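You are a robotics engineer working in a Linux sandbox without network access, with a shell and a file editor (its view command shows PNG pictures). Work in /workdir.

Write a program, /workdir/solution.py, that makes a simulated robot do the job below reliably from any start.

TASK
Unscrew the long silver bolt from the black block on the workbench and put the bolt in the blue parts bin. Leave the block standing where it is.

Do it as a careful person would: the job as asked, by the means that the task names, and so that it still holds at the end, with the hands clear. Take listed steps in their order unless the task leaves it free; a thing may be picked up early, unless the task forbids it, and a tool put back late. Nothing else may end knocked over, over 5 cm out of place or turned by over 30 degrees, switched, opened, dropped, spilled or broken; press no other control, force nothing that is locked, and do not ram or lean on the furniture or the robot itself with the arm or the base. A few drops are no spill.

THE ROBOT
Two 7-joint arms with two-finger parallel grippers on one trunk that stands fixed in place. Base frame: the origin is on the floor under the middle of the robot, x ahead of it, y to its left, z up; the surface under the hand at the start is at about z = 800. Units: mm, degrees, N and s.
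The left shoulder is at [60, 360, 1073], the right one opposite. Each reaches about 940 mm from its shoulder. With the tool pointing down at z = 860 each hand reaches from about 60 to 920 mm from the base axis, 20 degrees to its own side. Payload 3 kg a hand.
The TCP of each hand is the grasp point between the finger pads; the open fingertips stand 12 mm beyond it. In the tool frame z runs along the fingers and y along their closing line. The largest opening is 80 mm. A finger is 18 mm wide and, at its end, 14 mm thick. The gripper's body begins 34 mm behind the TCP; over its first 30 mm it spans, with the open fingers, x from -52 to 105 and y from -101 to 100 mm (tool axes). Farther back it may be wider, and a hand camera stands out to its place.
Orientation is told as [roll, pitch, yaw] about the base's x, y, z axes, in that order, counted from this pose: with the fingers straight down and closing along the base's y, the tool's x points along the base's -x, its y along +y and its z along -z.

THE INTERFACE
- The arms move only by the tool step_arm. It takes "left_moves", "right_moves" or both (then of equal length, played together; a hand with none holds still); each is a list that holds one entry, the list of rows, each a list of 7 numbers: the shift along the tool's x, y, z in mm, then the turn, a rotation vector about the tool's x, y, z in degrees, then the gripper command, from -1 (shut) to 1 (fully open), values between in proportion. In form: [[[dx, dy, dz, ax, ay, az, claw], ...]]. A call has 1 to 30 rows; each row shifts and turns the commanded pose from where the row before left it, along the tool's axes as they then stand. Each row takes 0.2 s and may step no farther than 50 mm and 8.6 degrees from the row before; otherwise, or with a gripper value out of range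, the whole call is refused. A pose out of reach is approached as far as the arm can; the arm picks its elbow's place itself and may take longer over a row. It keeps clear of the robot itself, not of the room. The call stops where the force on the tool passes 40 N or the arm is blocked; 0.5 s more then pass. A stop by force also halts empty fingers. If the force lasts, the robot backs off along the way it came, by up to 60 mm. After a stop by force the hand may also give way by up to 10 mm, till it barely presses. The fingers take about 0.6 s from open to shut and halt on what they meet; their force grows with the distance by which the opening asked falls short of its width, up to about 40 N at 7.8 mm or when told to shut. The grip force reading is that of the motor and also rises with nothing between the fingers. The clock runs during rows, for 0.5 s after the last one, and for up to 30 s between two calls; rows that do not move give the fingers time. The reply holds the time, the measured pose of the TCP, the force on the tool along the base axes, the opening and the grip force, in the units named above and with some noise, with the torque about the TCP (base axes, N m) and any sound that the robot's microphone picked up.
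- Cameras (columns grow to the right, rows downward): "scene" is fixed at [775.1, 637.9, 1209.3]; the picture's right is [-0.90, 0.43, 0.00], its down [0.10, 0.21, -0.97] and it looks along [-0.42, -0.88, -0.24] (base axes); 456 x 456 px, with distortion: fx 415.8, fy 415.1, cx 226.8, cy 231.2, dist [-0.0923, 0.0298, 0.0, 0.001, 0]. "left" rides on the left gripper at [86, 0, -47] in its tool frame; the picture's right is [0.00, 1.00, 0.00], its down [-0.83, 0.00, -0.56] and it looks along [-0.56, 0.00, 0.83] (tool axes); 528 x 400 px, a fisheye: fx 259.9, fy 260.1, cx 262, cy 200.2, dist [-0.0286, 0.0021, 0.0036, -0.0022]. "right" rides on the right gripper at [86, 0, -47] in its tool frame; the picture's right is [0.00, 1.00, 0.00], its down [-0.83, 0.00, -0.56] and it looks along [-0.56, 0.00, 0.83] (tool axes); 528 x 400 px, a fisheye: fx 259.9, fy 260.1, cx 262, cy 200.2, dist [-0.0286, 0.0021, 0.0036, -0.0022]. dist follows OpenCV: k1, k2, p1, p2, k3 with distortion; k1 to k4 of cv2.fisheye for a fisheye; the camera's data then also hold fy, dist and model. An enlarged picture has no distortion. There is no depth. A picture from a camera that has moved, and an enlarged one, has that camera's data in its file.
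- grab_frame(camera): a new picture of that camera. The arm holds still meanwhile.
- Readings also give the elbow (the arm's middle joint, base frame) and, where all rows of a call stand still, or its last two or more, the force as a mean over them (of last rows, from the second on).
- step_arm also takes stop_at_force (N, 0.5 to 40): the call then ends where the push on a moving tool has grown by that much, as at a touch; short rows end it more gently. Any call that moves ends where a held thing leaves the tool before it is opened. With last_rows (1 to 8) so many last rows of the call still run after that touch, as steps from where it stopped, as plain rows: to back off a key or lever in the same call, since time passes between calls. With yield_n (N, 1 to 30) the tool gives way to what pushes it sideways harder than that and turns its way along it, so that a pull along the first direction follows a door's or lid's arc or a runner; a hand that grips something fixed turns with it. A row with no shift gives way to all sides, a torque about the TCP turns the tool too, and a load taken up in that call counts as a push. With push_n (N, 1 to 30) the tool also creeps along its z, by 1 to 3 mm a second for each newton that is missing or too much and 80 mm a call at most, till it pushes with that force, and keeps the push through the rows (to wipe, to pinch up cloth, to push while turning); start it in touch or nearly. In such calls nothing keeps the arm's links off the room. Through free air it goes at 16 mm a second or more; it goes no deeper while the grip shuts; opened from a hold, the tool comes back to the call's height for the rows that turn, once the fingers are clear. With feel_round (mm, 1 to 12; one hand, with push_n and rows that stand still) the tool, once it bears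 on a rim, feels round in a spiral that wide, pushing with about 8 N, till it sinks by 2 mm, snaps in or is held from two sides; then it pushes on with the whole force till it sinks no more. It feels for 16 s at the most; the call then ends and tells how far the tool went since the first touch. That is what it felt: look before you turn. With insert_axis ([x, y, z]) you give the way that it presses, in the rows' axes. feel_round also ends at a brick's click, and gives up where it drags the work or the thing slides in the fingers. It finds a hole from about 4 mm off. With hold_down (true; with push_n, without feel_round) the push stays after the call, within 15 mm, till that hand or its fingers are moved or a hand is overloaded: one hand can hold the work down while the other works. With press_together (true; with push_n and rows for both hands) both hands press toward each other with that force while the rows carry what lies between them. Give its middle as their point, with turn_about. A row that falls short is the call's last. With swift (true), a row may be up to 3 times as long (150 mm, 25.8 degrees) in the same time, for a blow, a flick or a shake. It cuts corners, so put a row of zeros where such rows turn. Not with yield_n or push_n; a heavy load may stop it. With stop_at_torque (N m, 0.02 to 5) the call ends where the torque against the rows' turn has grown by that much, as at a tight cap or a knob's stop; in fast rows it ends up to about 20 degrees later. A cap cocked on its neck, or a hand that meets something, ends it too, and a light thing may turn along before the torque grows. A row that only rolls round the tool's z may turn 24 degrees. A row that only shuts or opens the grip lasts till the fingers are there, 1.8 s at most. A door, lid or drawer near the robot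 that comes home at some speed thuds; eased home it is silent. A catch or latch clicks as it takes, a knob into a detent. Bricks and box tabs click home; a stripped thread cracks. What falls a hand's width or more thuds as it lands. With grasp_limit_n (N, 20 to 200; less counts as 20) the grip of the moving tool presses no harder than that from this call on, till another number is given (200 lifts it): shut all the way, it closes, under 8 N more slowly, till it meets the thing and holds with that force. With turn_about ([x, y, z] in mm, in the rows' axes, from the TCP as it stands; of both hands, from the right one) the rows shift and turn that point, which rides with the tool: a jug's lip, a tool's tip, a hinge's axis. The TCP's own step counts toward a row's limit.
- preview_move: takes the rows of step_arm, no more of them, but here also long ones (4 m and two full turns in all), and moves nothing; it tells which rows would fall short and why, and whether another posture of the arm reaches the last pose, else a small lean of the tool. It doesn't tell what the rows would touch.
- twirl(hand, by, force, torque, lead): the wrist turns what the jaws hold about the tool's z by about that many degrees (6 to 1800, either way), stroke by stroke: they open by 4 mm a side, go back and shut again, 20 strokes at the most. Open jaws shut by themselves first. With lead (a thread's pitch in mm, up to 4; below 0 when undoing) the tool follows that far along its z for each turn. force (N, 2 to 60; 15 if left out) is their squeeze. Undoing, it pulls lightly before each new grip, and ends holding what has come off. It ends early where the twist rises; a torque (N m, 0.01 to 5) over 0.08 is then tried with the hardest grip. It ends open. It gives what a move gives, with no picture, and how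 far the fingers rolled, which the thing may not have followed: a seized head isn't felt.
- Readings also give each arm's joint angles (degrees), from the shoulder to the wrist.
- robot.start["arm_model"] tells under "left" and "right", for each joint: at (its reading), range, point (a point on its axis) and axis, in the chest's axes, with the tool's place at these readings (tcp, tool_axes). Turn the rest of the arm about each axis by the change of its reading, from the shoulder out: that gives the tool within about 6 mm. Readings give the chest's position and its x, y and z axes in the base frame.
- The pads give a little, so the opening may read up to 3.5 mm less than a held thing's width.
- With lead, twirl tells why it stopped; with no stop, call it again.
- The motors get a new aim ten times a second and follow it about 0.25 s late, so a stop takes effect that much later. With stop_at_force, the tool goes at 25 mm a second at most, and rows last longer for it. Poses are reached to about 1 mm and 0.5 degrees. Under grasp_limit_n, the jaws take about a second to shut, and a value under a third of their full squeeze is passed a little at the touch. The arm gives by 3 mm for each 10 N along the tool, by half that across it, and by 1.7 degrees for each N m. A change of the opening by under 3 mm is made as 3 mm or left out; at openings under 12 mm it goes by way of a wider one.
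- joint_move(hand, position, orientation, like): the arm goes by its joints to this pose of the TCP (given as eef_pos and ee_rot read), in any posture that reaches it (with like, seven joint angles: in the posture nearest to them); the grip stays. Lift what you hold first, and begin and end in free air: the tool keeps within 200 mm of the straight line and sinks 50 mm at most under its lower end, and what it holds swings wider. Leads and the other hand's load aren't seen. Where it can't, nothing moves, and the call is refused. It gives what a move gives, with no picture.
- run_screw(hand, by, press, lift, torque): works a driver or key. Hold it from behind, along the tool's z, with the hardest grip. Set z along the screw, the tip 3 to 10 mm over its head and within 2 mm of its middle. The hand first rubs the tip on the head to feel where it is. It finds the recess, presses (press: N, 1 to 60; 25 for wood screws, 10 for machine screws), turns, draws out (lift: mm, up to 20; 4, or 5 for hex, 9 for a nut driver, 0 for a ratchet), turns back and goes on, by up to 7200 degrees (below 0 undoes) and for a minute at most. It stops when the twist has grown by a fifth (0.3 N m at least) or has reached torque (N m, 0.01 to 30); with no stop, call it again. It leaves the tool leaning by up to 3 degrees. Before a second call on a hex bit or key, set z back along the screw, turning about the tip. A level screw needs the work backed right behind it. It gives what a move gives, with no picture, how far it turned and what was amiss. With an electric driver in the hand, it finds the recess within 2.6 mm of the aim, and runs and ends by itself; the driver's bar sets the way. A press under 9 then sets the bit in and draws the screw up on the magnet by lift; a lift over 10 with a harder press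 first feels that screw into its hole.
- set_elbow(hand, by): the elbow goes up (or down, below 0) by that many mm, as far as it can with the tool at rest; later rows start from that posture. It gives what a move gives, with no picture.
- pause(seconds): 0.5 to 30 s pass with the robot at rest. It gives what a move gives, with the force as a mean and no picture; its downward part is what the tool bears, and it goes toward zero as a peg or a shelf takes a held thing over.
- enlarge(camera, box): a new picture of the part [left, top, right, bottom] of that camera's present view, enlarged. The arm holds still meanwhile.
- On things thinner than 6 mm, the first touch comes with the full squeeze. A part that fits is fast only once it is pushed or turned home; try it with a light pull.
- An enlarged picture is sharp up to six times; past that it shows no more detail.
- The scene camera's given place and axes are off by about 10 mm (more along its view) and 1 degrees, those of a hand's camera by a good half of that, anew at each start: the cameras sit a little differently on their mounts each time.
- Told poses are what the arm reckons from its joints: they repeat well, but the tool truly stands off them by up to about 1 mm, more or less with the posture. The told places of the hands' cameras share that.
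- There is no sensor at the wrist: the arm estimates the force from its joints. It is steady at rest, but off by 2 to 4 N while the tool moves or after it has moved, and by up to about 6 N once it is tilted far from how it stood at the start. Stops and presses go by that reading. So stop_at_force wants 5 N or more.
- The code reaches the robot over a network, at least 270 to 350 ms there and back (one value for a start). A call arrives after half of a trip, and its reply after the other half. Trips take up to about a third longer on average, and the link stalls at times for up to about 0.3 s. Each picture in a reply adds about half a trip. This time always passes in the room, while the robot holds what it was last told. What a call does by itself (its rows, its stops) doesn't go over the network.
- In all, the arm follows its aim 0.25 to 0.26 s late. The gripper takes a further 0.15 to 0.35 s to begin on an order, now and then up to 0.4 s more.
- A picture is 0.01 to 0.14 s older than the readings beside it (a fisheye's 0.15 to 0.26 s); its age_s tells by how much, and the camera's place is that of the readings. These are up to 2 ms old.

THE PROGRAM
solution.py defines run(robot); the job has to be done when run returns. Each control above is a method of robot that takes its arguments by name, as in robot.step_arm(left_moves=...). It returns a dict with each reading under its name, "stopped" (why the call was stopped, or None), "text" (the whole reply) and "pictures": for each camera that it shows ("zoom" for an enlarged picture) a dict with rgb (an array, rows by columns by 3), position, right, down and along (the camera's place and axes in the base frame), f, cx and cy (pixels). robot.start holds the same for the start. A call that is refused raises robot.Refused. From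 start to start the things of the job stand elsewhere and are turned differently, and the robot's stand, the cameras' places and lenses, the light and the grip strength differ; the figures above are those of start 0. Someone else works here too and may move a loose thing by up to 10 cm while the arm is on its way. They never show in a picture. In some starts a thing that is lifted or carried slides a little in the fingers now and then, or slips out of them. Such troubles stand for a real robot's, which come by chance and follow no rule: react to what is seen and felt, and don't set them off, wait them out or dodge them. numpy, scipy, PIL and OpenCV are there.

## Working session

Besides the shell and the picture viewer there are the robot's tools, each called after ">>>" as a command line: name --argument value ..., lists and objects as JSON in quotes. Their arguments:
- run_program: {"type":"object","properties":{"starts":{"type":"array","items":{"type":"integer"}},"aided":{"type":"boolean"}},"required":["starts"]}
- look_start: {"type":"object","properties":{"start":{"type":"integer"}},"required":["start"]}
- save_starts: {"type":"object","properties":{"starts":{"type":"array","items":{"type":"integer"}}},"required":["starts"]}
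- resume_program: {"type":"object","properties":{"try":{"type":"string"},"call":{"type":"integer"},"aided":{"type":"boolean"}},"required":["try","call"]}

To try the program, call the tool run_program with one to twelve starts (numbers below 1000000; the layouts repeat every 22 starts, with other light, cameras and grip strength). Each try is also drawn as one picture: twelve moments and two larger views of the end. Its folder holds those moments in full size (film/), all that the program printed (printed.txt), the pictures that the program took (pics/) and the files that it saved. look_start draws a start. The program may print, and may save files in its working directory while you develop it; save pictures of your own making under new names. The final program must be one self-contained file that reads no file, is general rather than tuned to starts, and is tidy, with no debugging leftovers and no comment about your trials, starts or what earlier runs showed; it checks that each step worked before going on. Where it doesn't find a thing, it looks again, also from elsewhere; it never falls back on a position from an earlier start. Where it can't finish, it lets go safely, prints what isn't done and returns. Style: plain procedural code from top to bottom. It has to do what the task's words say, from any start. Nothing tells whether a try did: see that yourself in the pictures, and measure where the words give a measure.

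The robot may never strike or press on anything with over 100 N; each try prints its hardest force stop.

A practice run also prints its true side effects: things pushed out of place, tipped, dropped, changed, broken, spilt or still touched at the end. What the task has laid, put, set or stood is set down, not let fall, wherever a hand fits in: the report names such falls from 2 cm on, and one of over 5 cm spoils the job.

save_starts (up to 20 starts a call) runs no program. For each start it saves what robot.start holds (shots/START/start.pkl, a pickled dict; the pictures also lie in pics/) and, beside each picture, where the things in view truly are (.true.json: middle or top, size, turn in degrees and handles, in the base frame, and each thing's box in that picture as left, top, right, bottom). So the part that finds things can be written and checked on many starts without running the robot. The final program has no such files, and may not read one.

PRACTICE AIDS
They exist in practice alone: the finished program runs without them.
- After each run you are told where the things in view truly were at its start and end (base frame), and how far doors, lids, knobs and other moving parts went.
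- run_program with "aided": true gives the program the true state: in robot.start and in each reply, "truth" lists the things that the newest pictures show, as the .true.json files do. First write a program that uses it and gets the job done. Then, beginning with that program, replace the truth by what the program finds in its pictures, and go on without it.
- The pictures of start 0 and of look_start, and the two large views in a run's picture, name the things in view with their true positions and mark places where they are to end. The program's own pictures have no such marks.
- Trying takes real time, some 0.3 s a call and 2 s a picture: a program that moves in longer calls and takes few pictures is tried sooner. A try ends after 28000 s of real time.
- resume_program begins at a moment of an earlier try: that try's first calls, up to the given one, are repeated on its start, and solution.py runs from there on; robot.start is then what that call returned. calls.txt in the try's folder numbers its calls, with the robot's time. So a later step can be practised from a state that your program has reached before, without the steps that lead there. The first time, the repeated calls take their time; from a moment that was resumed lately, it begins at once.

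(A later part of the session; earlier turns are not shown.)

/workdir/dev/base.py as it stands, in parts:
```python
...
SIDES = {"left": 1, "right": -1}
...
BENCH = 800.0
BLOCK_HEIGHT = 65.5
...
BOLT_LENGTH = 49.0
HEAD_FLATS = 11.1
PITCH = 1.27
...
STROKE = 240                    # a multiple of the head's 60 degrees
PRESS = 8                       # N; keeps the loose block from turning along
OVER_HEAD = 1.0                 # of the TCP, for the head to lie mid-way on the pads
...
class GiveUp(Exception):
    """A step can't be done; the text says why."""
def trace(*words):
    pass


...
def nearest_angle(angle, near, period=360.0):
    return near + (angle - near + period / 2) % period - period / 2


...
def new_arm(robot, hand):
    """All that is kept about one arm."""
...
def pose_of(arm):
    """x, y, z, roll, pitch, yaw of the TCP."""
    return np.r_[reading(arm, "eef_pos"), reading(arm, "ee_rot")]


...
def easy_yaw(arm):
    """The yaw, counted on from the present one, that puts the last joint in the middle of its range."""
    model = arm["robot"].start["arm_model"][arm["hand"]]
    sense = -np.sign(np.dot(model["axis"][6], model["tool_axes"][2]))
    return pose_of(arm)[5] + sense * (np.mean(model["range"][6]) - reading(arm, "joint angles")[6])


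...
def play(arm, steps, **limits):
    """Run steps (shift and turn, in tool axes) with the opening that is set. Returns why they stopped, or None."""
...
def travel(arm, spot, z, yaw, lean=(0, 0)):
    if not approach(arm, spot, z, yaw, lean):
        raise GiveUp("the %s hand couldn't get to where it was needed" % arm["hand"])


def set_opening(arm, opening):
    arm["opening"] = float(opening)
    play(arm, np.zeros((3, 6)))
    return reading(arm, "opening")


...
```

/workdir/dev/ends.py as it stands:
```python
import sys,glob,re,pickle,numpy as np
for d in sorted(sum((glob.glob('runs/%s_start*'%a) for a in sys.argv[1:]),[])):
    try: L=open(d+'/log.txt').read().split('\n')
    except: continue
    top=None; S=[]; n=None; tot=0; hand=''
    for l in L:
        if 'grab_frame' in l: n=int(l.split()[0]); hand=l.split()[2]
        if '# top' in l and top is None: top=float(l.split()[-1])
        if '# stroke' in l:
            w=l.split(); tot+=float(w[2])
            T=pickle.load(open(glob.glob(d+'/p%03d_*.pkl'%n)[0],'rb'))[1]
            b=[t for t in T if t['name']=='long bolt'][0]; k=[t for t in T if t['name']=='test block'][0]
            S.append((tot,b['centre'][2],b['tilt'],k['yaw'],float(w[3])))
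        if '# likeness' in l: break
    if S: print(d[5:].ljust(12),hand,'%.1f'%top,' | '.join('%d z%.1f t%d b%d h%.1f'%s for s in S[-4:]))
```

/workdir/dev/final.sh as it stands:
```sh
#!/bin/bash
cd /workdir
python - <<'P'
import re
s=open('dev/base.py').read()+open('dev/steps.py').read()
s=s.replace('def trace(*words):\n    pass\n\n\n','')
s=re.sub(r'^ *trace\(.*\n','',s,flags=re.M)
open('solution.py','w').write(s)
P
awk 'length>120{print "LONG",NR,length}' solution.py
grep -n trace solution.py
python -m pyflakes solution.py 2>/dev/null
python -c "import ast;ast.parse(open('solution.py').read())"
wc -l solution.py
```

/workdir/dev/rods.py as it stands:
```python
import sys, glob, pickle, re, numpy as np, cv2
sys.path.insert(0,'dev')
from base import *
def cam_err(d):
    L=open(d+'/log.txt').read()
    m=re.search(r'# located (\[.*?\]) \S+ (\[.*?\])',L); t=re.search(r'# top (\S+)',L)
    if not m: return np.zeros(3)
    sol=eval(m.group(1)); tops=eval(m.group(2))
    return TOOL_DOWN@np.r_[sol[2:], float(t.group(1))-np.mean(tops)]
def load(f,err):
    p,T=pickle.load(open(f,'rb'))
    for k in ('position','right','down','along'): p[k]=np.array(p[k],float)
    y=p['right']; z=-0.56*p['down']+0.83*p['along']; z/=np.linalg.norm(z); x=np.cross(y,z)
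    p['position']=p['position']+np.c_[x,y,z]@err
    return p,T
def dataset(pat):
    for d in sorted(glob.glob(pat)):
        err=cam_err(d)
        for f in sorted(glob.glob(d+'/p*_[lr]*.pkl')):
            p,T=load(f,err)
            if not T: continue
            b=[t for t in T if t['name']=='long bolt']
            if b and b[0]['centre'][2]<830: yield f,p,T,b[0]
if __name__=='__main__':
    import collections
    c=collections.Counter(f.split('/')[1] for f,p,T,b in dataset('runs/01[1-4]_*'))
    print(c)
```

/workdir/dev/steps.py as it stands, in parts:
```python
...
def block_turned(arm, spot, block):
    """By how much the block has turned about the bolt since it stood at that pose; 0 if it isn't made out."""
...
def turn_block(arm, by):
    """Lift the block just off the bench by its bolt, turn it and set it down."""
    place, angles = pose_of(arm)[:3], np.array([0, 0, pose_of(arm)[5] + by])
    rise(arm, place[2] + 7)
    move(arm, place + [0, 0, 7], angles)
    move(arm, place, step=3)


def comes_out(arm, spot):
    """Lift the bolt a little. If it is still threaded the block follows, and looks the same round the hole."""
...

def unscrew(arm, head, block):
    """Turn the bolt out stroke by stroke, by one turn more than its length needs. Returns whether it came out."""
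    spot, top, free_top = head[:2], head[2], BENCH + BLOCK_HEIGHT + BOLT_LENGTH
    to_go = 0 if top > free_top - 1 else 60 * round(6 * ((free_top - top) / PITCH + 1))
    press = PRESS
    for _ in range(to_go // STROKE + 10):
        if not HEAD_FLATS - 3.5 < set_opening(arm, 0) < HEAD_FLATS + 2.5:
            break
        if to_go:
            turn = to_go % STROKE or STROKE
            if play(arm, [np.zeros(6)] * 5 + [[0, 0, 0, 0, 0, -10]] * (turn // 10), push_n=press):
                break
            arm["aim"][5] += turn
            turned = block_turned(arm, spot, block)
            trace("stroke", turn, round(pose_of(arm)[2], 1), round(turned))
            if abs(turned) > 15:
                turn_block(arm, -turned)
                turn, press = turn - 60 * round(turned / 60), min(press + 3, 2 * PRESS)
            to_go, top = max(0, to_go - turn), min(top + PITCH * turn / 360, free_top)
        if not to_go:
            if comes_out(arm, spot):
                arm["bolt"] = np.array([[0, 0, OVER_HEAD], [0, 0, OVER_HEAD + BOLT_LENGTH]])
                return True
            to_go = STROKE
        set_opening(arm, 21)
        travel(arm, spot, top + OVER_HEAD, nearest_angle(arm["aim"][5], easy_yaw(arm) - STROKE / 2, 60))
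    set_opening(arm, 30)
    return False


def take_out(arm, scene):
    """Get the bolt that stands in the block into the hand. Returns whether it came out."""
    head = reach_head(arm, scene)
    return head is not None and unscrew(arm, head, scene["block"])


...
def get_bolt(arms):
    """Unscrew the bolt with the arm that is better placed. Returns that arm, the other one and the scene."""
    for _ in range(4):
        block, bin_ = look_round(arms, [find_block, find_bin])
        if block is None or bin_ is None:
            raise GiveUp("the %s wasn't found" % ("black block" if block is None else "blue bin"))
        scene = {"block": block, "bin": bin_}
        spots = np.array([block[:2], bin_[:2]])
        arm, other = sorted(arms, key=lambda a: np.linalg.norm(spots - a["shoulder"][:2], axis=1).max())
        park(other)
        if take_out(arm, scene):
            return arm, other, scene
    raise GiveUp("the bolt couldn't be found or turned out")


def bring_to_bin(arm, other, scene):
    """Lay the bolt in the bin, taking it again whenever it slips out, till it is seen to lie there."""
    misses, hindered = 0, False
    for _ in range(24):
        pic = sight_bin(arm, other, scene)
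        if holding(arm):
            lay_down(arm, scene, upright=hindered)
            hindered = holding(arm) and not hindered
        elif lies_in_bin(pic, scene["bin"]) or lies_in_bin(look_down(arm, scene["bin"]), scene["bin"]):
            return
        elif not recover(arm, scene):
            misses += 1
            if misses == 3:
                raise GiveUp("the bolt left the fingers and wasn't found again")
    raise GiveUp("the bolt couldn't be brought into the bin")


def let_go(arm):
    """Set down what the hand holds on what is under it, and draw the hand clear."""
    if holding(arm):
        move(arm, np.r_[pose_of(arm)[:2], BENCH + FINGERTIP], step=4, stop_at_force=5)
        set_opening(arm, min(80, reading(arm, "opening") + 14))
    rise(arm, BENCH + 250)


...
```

```bash
cd /workdir && cp dev/steps.py dev/steps_v4.py && python - <<'E'
p='dev/steps.py'
s=open(p).read()
old=s[s.index('def unscrew'):s.index('def take_out')]
new='''def stroke(arm, turn, seat, press):
    """Press on the held bolt, turn it in by seat and then out, by turn more. Returns why it stopped, or None."""
    rolls = [0] * 4 + [seat / 2] * 2 + [-(seat + turn) / 24] * 24
    arm["aim"][5] += turn
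    return play(arm, [[0, 0, 0, 0, 0, roll] for roll in rolls], push_n=press)


def unscrew(arm, head, block):
    """Turn the bolt out stroke by stroke, by half a turn more than its length needs. Returns whether it came out."""
    spot, top, free_top = head[:2], head[2], BENCH + BLOCK_HEIGHT + BOLT_LENGTH
    to_go, press = 60 * max(2, round(6 * ((free_top - top) / PITCH + 0.5))), PRESS
    for _ in range(to_go // STROKE + 10):
        turn, seat = to_go % STROKE or STROKE, SEAT if to_go <= 2 * STROKE else 0
        if not HEAD_FLATS - 3.5 < set_opening(arm, 0) < HEAD_FLATS + 2.5 or stroke(arm, turn, seat, press):
            break
        turned = block_turned(arm, spot, block)
        trace("stroke", turn, round(pose_of(arm)[2], 1), round(turned))
        if abs(turned) > 15:
            turn_block(arm, -turned)
            turn, press = turn - 60 * round(turned / 60), min(press + 3, 2 * PRESS)
        to_go, top = to_go - turn, min(top + PITCH * turn / 360, free_top)
        if to_go <= 0:
            if comes_out(arm, spot):
                arm["bolt"] = np.array([[0, 0, OVER_HEAD], [0, 0, OVER_HEAD + BOLT_LENGTH]])
                return True
            to_go = STROKE
        set_opening(arm, 21)
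        travel(arm, spot, top + OVER_HEAD, nearest_angle(arm["aim"][5], easy_yaw(arm) - STROKE / 2, 60))
    set_opening(arm, 30)
    return False


'''
s=s.replace(old,new)
s=s.replace('''    """Unscrew the bolt with the arm that is better placed. Returns that arm, the other one and the scene."""''',
'''    """Unscrew the bolt with the arm that is better placed. Returns that arm, the other one and the scene.

    A bolt that has been in the fingers and got away is left to the search that follows.
    """''')
s=s.replace('''        if take_out(arm, scene):
            return arm, other, scene
    raise GiveUp("the bolt couldn't be found or turned out")''','''        if take_out(arm, scene) or arm["last_held"] is not None:
            return arm, other, scene
    raise GiveUp("the bolt's head couldn't be found or gripped")''')
s=s.replace('''raise GiveUp("the bolt left the fingers and wasn't found again")''','''raise GiveUp("the bolt couldn't be taken again")''')
open(p,'w').write(s)
p='dev/base.py'
s=open(p).read()
s=s.replace('''PRESS = 8   ''','''SEAT = 30                       # a bolt on the very end of its thread may bind unless it is first turned in a little
PRESS = 8   ''')
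open(p,'w').write(s)
E
cat > dev/t_res.py <<'E'
def run(robot):
    arms = [new_arm(robot, hand) for hand in SIDES]
    other, arm = arms
    arm["opening"] = 30.0; arm["last_held"] = pose_of(arm)[:2]
    arm["camera_error"] = np.array(ERR)
    scene = {"block": np.array([470., 150, 90]), "bin": np.array([602., -94, 159])}
    try:
        bring_to_bin(arm, other, scene)
    except GiveUp as why:
        print(why)
    for a in arms: let_go(a)
E
ERR=$(python -c "
import sys; sys.path.insert(0,'dev')
from rods import *
print(cam_err('runs/026_start1010').round(2).tolist())"); echo $ERR
(cat dev/base.py dev/steps.py; echo "ERR=$ERR"; cat dev/t_res.py dev/log.py) > solution.py
```

```text
[0.7, 1.0, -0.2]
```

>>> resume_program --try "026_start1010" --call 137 --aided true

```text
start 1010: the program ran to its end; ended at 436 s after 29 calls; force stops 0; side effects: block black was pushed out of place; picture: runs/031_start1010/film.png
truly, at the start (base frame, mm): long bolt middle [463.0, 132.0, 880.0], turned -90.0 degrees; parts bin middle [602.0, -94.0, 838.0], turned 159.0 degrees; dowel pin middle [522.0, -429.0, 831.0], turned -90.0 degrees; dowel pin middle [522.0, -457.0, 831.0], turned -90.0 degrees; test block middle [470.0, 150.0, 834.0], turned -90.0 degrees; parts bin middle [664.0, -440.0, 838.0], turned -90.0 degrees; dowel pin middle [522.0, -485.0, 831.0], turned -90.0 degrees; medium bolt middle [652.0, -427.0, 807.0], turned -8.0 degrees; short bolt middle [671.0, -430.0, 814.0], turned -139.0 degrees; medium bolt middle [682.0, -434.0, 807.0], turned -124.0 degrees; pin rack middle [522.0, -485.0, 811.0], turned -90.0 degrees; medium bolt middle [691.0, -463.0, 810.0], turned 48.0 degrees; medium bolt middle [714.0, -453.0, 807.0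], turned -179.0 degrees; parts bin middle [664.0, -560.0, 838.0], turned -90.0 degrees; small nut middle [618.0, -560.0, 810.0], turned -75.0 degrees
truly, at the end (base frame, mm): long bolt middle [548.0, -127.0, 807.0], turned -104.0 degrees; parts bin middle [553.0, -139.0, 838.0], turned 163.0 degrees; test block middle [472.0, 114.0, 834.0], turned 142.0 degrees; dowel pin middle [522.0, -429.0, 831.0], turned -90.0 degrees; dowel pin middle [522.0, -457.0, 831.0], turned -90.0 degrees; parts bin middle [664.0, -440.0, 838.0], turned -90.0 degrees; dowel pin middle [522.0, -485.0, 831.0], turned -90.0 degrees; pin rack middle [522.0, -485.0, 811.0], turned -90.0 degrees; vise handle middle [864.0, 64.0, 847.0], turned to 0.0 degrees (shut 0.0, open 360.0)
truly, parts that move: vise release button slides from 0 (shut) to 6 (open) mm: -0 at the start, -0 to -0 on the way, -0 at the end; vise handle turns from 0 (shut) to 360 (open) degrees: 0 at the start, 0 to 0 on the way, 0 at the end; vise jaw slides from 0 (shut) to 97 (open) mm: 61.6 at the start, 61.6 to 61.6 on the way, 61.6 at the end
```

```bash
cd /workdir && python dev/sumd.py 031 | cut -c1-230; cat dev/base.py dev/steps.py dev/log.py > solution.py
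```

```text
== 031_start1010 
   9 looks 4 true [477,133,868] y-86 found [[470,133,870],6,[[176,-228],[145,-241]]] grip [0,30,0] True 4.9
   20 release [15.0, -10.0] 824.4 [-18.0, 0.0, -17.0] 10.8
   end [548, -127, 807] y-104 bin [553, -139, 838] y163 block [472, 114, 834] y142
```

>>> run_program --starts '[1010,2001,2003,2005,2007,2009]' --aided true

```text
start 1010: the program ran to its end; ended at 353 s after 130 calls; force stops 0; side effects: none; picture: runs/032_start1010/film.png
truly, at the start (base frame, mm): long bolt middle [463.0, 132.0, 880.0], turned -90.0 degrees; parts bin middle [602.0, -94.0, 838.0], turned 159.0 degrees; dowel pin middle [522.0, -429.0, 831.0], turned -90.0 degrees; dowel pin middle [522.0, -457.0, 831.0], turned -90.0 degrees; test block middle [470.0, 150.0, 834.0], turned -90.0 degrees; parts bin middle [664.0, -440.0, 838.0], turned -90.0 degrees; dowel pin middle [522.0, -485.0, 831.0], turned -90.0 degrees; medium bolt middle [652.0, -427.0, 807.0], turned -8.0 degrees; short bolt middle [671.0, -430.0, 814.0], turned -139.0 degrees; medium bolt middle [682.0, -434.0, 807.0], turned -124.0 degrees; pin rack middle [522.0, -485.0, 811.0], turned -90.0 degrees; medium bolt middle [691.0, -463.0, 810.0], turned 48.0 degrees; medium bolt middle [714.0, -453.0, 807.0], turned -179.0 degrees; parts bin middle [664.0, -560.0, 838.0], turned -90.0 degrees; small nut middle [618.0, -560.0, 810.0], turned -75.0 degrees
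truly, at the end (base frame, mm): long bolt middle [609.0, -100.0, 807.0], turned -43.0 degrees; parts bin middle [602.0, -94.0, 838.0], turned 159.0 degrees; test block middle [472.0, 150.0, 834.0], turned -90.0 degrees; vise handle middle [864.0, 64.0, 847.0], turned to 0.0 degrees (shut 0.0, open 360.0); vise release button middle [816.0, 177.0, 848.0], slid to -0.0 (shut 0.0, open 6.0); dowel pin middle [522.0, -429.0, 831.0], turned -90.0 degrees; parts bin middle [664.0, -440.0, 838.0], turned -90.0 degrees; dowel pin middle [522.0, -457.0, 831.0], turned -90.0 degrees
truly, parts that move: vise release button slides from 0 (shut) to 6 (open) mm: -0 at the start, -0 to -0 on the way, -0 at the end; vise handle turns from 0 (shut) to 360 (open) degrees: 0 at the start, 0 to 0 on the way, 0 at the end; vise jaw slides from 0 (shut) to 97 (open) mm: 61.6 at the start, 61.6 to 61.6 on the way, 61.6 at the end

start 2001: the program ran to its end; ended at 349 s after 131 calls; force stops 0; side effects: none; picture: runs/032_start2001/film.png
truly, at the start (base frame, mm): long bolt middle [462.0, 32.0, 880.0], turned -90.0 degrees; parts bin middle [558.0, -202.0, 838.0], turned 179.0 degrees; test block middle [470.0, 50.0, 834.0], turned -90.0 degrees; dowel pin middle [522.0, -529.0, 831.0], turned -90.0 degrees; parts bin middle [664.0, -540.0, 838.0], turned -90.0 degrees; dowel pin middle [522.0, -557.0, 831.0], turned -90.0 degrees; short bolt middle [671.0, -530.0, 814.0], turned -139.0 degrees; medium bolt middle [652.0, -526.0, 807.0], turned -8.0 degrees
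truly, at the end (base frame, mm): long bolt middle [543.0, -185.0, 807.0], turned 81.0 degrees; parts bin middle [558.0, -201.0, 838.0], turned 179.0 degrees; test block middle [472.0, 51.0, 834.0], turned -89.0 degrees; vise handle middle [864.0, -36.0, 847.0], turned to 0.0 degrees (shut 0.0, open 360.0); dowel pin middle [522.0, -529.0, 831.0], turned -90.0 degrees; vise release button middle [815.0, 77.0, 848.0], slid to -0.0 (shut 0.0, open 6.0); parts bin middle [664.0, -540.0, 838.0], turned -90.0 degrees; dowel pin middle [522.0, -557.0, 831.0], turned -90.0 degrees; dowel pin middle [522.0, -585.0, 831.0], turned -90.0 degrees
truly, parts that move: vise release button slides from 0 (shut) to 6 (open) mm: -0 at the start, -0 to -0 on the way, -0 at the end; vise handle turns from 0 (shut) to 360 (open) degrees: 0 at the start, 0 to 0 on the way, 0 at the end; vise jaw slides from 0 (shut) to 97 (open) mm: 61.6 at the start, 61.6 to 61.6 on the way, 61.6 at the end

start 2003: the program ran to its end; ended at 359 s after 138 calls; force stops 0; side effects: none; picture: runs/032_start2003/film.png
truly, at the start (base frame, mm): long bolt middle [512.0, 82.0, 880.0], turned -90.0 degrees; parts bin middle [708.0, -212.0, 838.0], turned -116.0 degrees; test block middle [520.0, 100.0, 834.0], turned -90.0 degrees; dowel pin middle [572.0, -479.0, 831.0], turned -90.0 degrees; dowel pin middle [572.0, -507.0, 831.0], turned -90.0 degrees; vise release button middle [865.0, 127.0, 848.0], slid to -0.0 (shut 0.0, open 6.0); dowel pin middle [572.0, -535.0, 831.0], turned -90.0 degrees; pin rack middle [572.0, -535.0, 811.0], turned -90.0 degrees; medium bolt middle [693.0, -451.0, 807.0], turned -76.0 degrees; vise jaw middle [914.0, 196.0, 833.0],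 slid to 61.6 (shut 0.0, open 97.0); parts bin middle [714.0, -490.0, 838.0], turned -90.0 degrees; medium bolt middle [702.0, -476.0, 807.0], turned -8.0 degrees; short bolt middle [721.0, -480.0, 814.0], turned -139.0 degrees; medium bolt middle [733.0, -458.0, 807.0], turned -112.0 degrees
truly, at the end (base frame, mm): long bolt middle [713.0, -223.0, 807.0], turned -94.0 degrees; parts bin middle [707.0, -212.0, 838.0], turned -116.0 degrees; vise handle middle [914.0, 14.0, 847.0], turned to 0.0 degrees (shut 0.0, open 360.0); medium bolt middle [693.0, -451.0, 807.0], turned -76.0 degrees; medium bolt middle [733.0, -458.0, 807.0], turned -112.0 degrees; short bolt middle [721.0, -480.0, 814.0], turned -139.0 degrees; parts bin middle [714.0, -490.0, 838.0], turned -90.0 degrees; vise release button middle [865.0, 127.0, 848.0], slid to -0.0 (shut 0.0, open 6.0); medium bolt middle [702.0, -476.0, 807.0], turned -8.0 degrees; test block middle [520.0, 99.0, 834.0], turned -89.0 degrees; dowel pin middle [572.0, -479.0, 831.0], turned -90.0 degrees; dowel pin middle [572.0, -507.0, 831.0], turned -90.0 degrees
truly, parts that move: vise release button slides from 0 (shut) to 6 (open) mm: -0 at the start, -0 to -0 on the way, -0 at the end; vise jaw slides from 0 (shut) to 97 (open) mm: 61.6 at the start, 61.6 to 61.6 on the way, 61.6 at the end; vise handle turns from 0 (shut) to 360 (open) degrees: 0 at the start, 0 to 0 on the way, 0 at the end

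start 2005: the program ran to its end; ended at 344 s after 129 calls; force stops 0; side effects: none; picture: runs/032_start2005/film.png
truly, at the start (base frame, mm): long bolt middle [463.0, 82.0, 880.0], turned -90.0 degrees; parts bin middle [379.0, -33.0, 838.0], turned 24.0 degrees; test block middle [470.0, 100.0, 834.0], turned -90.0 degrees
truly, at the end (base frame, mm): long bolt middle [369.0, -82.0, 807.0], turned 81.0 degrees; parts bin middle [353.0, -98.0, 838.0], turned 25.0 degrees; test block middle [471.0, 100.0, 834.0], turned -90.0 degrees; dowel pin middle [522.0, -479.0, 831.0], turned -90.0 degrees; dowel pin middle [522.0, -507.0, 831.0], turned -90.0 degrees; dowel pin middle [522.0, -535.0, 831.0], turned -90.0 degrees; pin rack middle [522.0, -535.0, 811.0], turned -90.0 degrees; silver housing bushing middle [520.0, -680.0, 829.0], slid to 0.0 (shut 0.0, open 12.0); bearing housing middle [520.0, -680.0, 812.0], turned -90.0 degrees
truly, parts that move: silver housing bushing slides from 0 (shut) to 12 (open) mm: 0 at the start, 0 to 0 on the way, 0 at the end; vise release button slides from 0 (shut) to 6 (open) mm: -0 at the start, -0 to -0 on the way, -0 at the end; vise handle turns from 0 (shut) to 360 (open) degrees: 0 at the start, 0 to 0 on the way, 0 at the end; vise jaw slides from 0 (shut) to 97 (open) mm: 61.6 at the start, 61.6 to 61.6 on the way, 61.6 at the end

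start 2007: the program ran to its end; ended at 329 s after 130 calls; force stops 0; side effects: none; picture: runs/032_start2007/film.png
truly, at the start (base frame, mm): long bolt middle [463.0, 82.0, 880.0], turned -90.0 degrees; parts bin middle [661.0, -7.0, 838.0], turned -25.0 degrees; test block middle [470.0, 100.0, 834.0], turned -90.0 degrees; vise release button middle [816.0, 127.0, 848.0], slid to -0.0 (shut 0.0, open 6.0); vise jaw middle [864.0, 196.0, 833.0], slid to 61.6 (shut 0.0, open 97.0); parts bin middle [664.0, -490.0, 838.0], turned -90.0 degrees; dowel pin middle [522.0, -479.0, 831.0], turned -90.0 degrees; vise handle middle [864.0, 14.0, 847.0], turned to 0.0 degrees (shut 0.0, open 360.0); dowel pin middle [522.0, -507.0, 831.0], turned -90.0 degrees; medium bolt middle [714.0, -503.0, 807.0], turned -179.0 degrees; medium bolt middle [691.0, -513.0, 810.0], turned 48.0 degrees
truly, at the end (base frame, mm): long bolt middle [646.0, 3.0, 807.0], turned -64.0 degrees; parts bin middle [661.0, -7.0, 838.0], turned -25.0 degrees; vise handle middle [864.0, 14.0, 847.0], turned to 0.0 degrees (shut 0.0, open 360.0); vise release button middle [816.0, 127.0, 848.0], slid to -0.0 (shut 0.0, open 6.0); test block middle [471.0, 100.0, 834.0], turned -90.0 degrees; vise jaw middle [864.0, 196.0, 833.0], slid to 61.6 (shut 0.0, open 97.0); dowel pin middle [522.0, -479.0, 831.0], turned -90.0 degrees; dowel pin middle [522.0, -507.0, 831.0], turned -90.0 degrees; dowel pin middle [522.0, -535.0, 831.0], turned -90.0 degrees; pin rack middle [522.0, -535.0, 811.0], turned -90.0 degrees; silver housing bushing middle [520.0, -680.0, 829.0], slid to 0.0 (shut 0.0, open 12.0); bearing housing middle [520.0, -680.0, 812.0], turned -90.0 degrees
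truly, parts that move: vise release button slides from 0 (shut) to 6 (open) mm: -0 at the start, -0 to -0 on the way, -0 at the end; vise jaw slides from 0 (shut) to 97 (open) mm: 61.6 at the start, 61.6 to 61.6 on the way, 61.6 at the end; vise handle turns from 0 (shut) to 360 (open) degrees: 0 at the start, 0 to 0 on the way, 0 at the end; silver housing bushing slides from 0 (shut) to 12 (open) mm: 0 at the start, 0 to 0 on the way, 0 at the end

start 2009: the program ran to its end; ended at 342 s after 130 calls; force stops 0; side effects: none; picture: runs/032_start2009/film.png
truly, at the start (base frame, mm): long bolt middle [462.0, 132.0, 880.0], turned -90.0 degrees; parts bin middle [568.0, -139.0, 838.0], turned -60.0 degrees; dowel pin middle [522.0, -429.0, 831.0], turned -90.0 degrees; test block middle [470.0, 150.0, 834.0], turned -90.0 degrees; dowel pin middle [522.0, -457.0, 831.0], turned -90.0 degrees; parts bin middle [664.0, -440.0, 838.0], turned -90.0 degrees; dowel pin middle [522.0, -485.0, 831.0], turned -90.0 degrees; short bolt middle [671.0, -430.0, 814.0], turned -139.0 degrees; medium bolt middle [652.0, -426.0, 807.0], turned -8.0 degrees; short bolt middle [675.0, -428.0, 807.0], turned -123.0 degrees; medium bolt middle [683.0, -434.0, 807.0], turned -124.0 degrees; pin rack middle [522.0, -485.0, 811.0], turned -90.0 degrees; medium bolt middle [691.0, -463.0, 810.0], turned 48.0 degrees; medium bolt middle [714.0, -452.0, 807.0], turned -179.0 degrees; vise release button middle [815.0, 177.0, 848.0], slid to -0.0 (shut 0.0, open 6.0); parts bin middle [664.0, -560.0, 838.0], turned -90.0 degrees
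truly, at the end (base frame, mm): long bolt middle [578.0, -164.0, 807.0], turned -38.0 degrees; parts bin middle [568.0, -139.0, 838.0], turned -60.0 degrees; test block middle [470.0, 150.0, 834.0], turned -90.0 degrees; dowel pin middle [522.0, -429.0, 831.0], turned -90.0 degrees; vise handle middle [864.0, 64.0, 847.0], turned to 0.0 degrees (shut 0.0, open 360.0); dowel pin middle [522.0, -457.0, 831.0], turned -90.0 degrees; parts bin middle [664.0, -440.0, 838.0], turned -90.0 degrees; vise release button middle [815.0, 177.0, 848.0], slid to -0.0 (shut 0.0, open 6.0); dowel pin middle [522.0, -485.0, 831.0], turned -90.0 degrees
truly, parts that move: vise release button slides from 0 (shut) to 6 (open) mm: -0 at the start, -0 to -0 on the way, -0 at the end; vise handle turns from 0 (shut) to 360 (open) degrees: 0 at the start, 0 to 0 on the way, 0 at the end; vise jaw slides from 0 (shut) to 97 (open) mm: 61.6 at the start, 61.6 to 61.6 on the way, 61.6 at the end
```

```bash
cd /workdir && python dev/ends.py 032; grep -h likeness runs/032_*/log.txt | tr '\n' ' '; dev/final.sh; cp solution.py dev/final_v2.py
```

```text
032_start1010 r 904.2 2400 z888.0 t0 b-90 h913.1 | 2640 z889.0 t1 b-90 h914.0 | 2880 z890.0 t1 b-90 h915.3 | 3120 z890.0 t1 b-90 h914.6
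032_start2001 r 904.6 2280 z888.0 t0 b-89 h913.4 | 2520 z889.0 t0 b-89 h913.9 | 2760 z889.0 t0 b-89 h915.1 | 3000 z890.0 t2 b-89 h915.6
032_start2003 r 903.7 2520 z889.0 t0 b-89 h912.6 | 2760 z889.0 t0 b-89 h914.3 | 3000 z890.0 t0 b-89 h914.4 | 3240 z890.0 t0 b-89 h914.1
032_start2005 l 904.3 2340 z888.0 t0 b-90 h912.3 | 2580 z889.0 t0 b-90 h913.8 | 2820 z890.0 t0 b-90 h914.4 | 3060 z890.0 t0 b-90 h914.8
032_start2007 l 904.8 2220 z888.0 t0 b-90 h913.3 | 2460 z888.0 t0 b-90 h914.2 | 2700 z889.0 t0 b-90 h915.2 | 2940 z890.0 t0 b-90 h915.6
032_start2009 r 904.1 2400 z888.0 t0 b-90 h913.3 | 2640 z889.0 t0 b-90 h913.7 | 2880 z890.0 t0 b-90 h914.6 | 3120 z890.0 t1 b-90 h913.9
   # likeness 0.16430157    # likeness 0.26348197    # likeness 0.2735731    # likeness 0.7713121    # likeness 0.6326513    # likeness 0.17209505 823 solution.py
```

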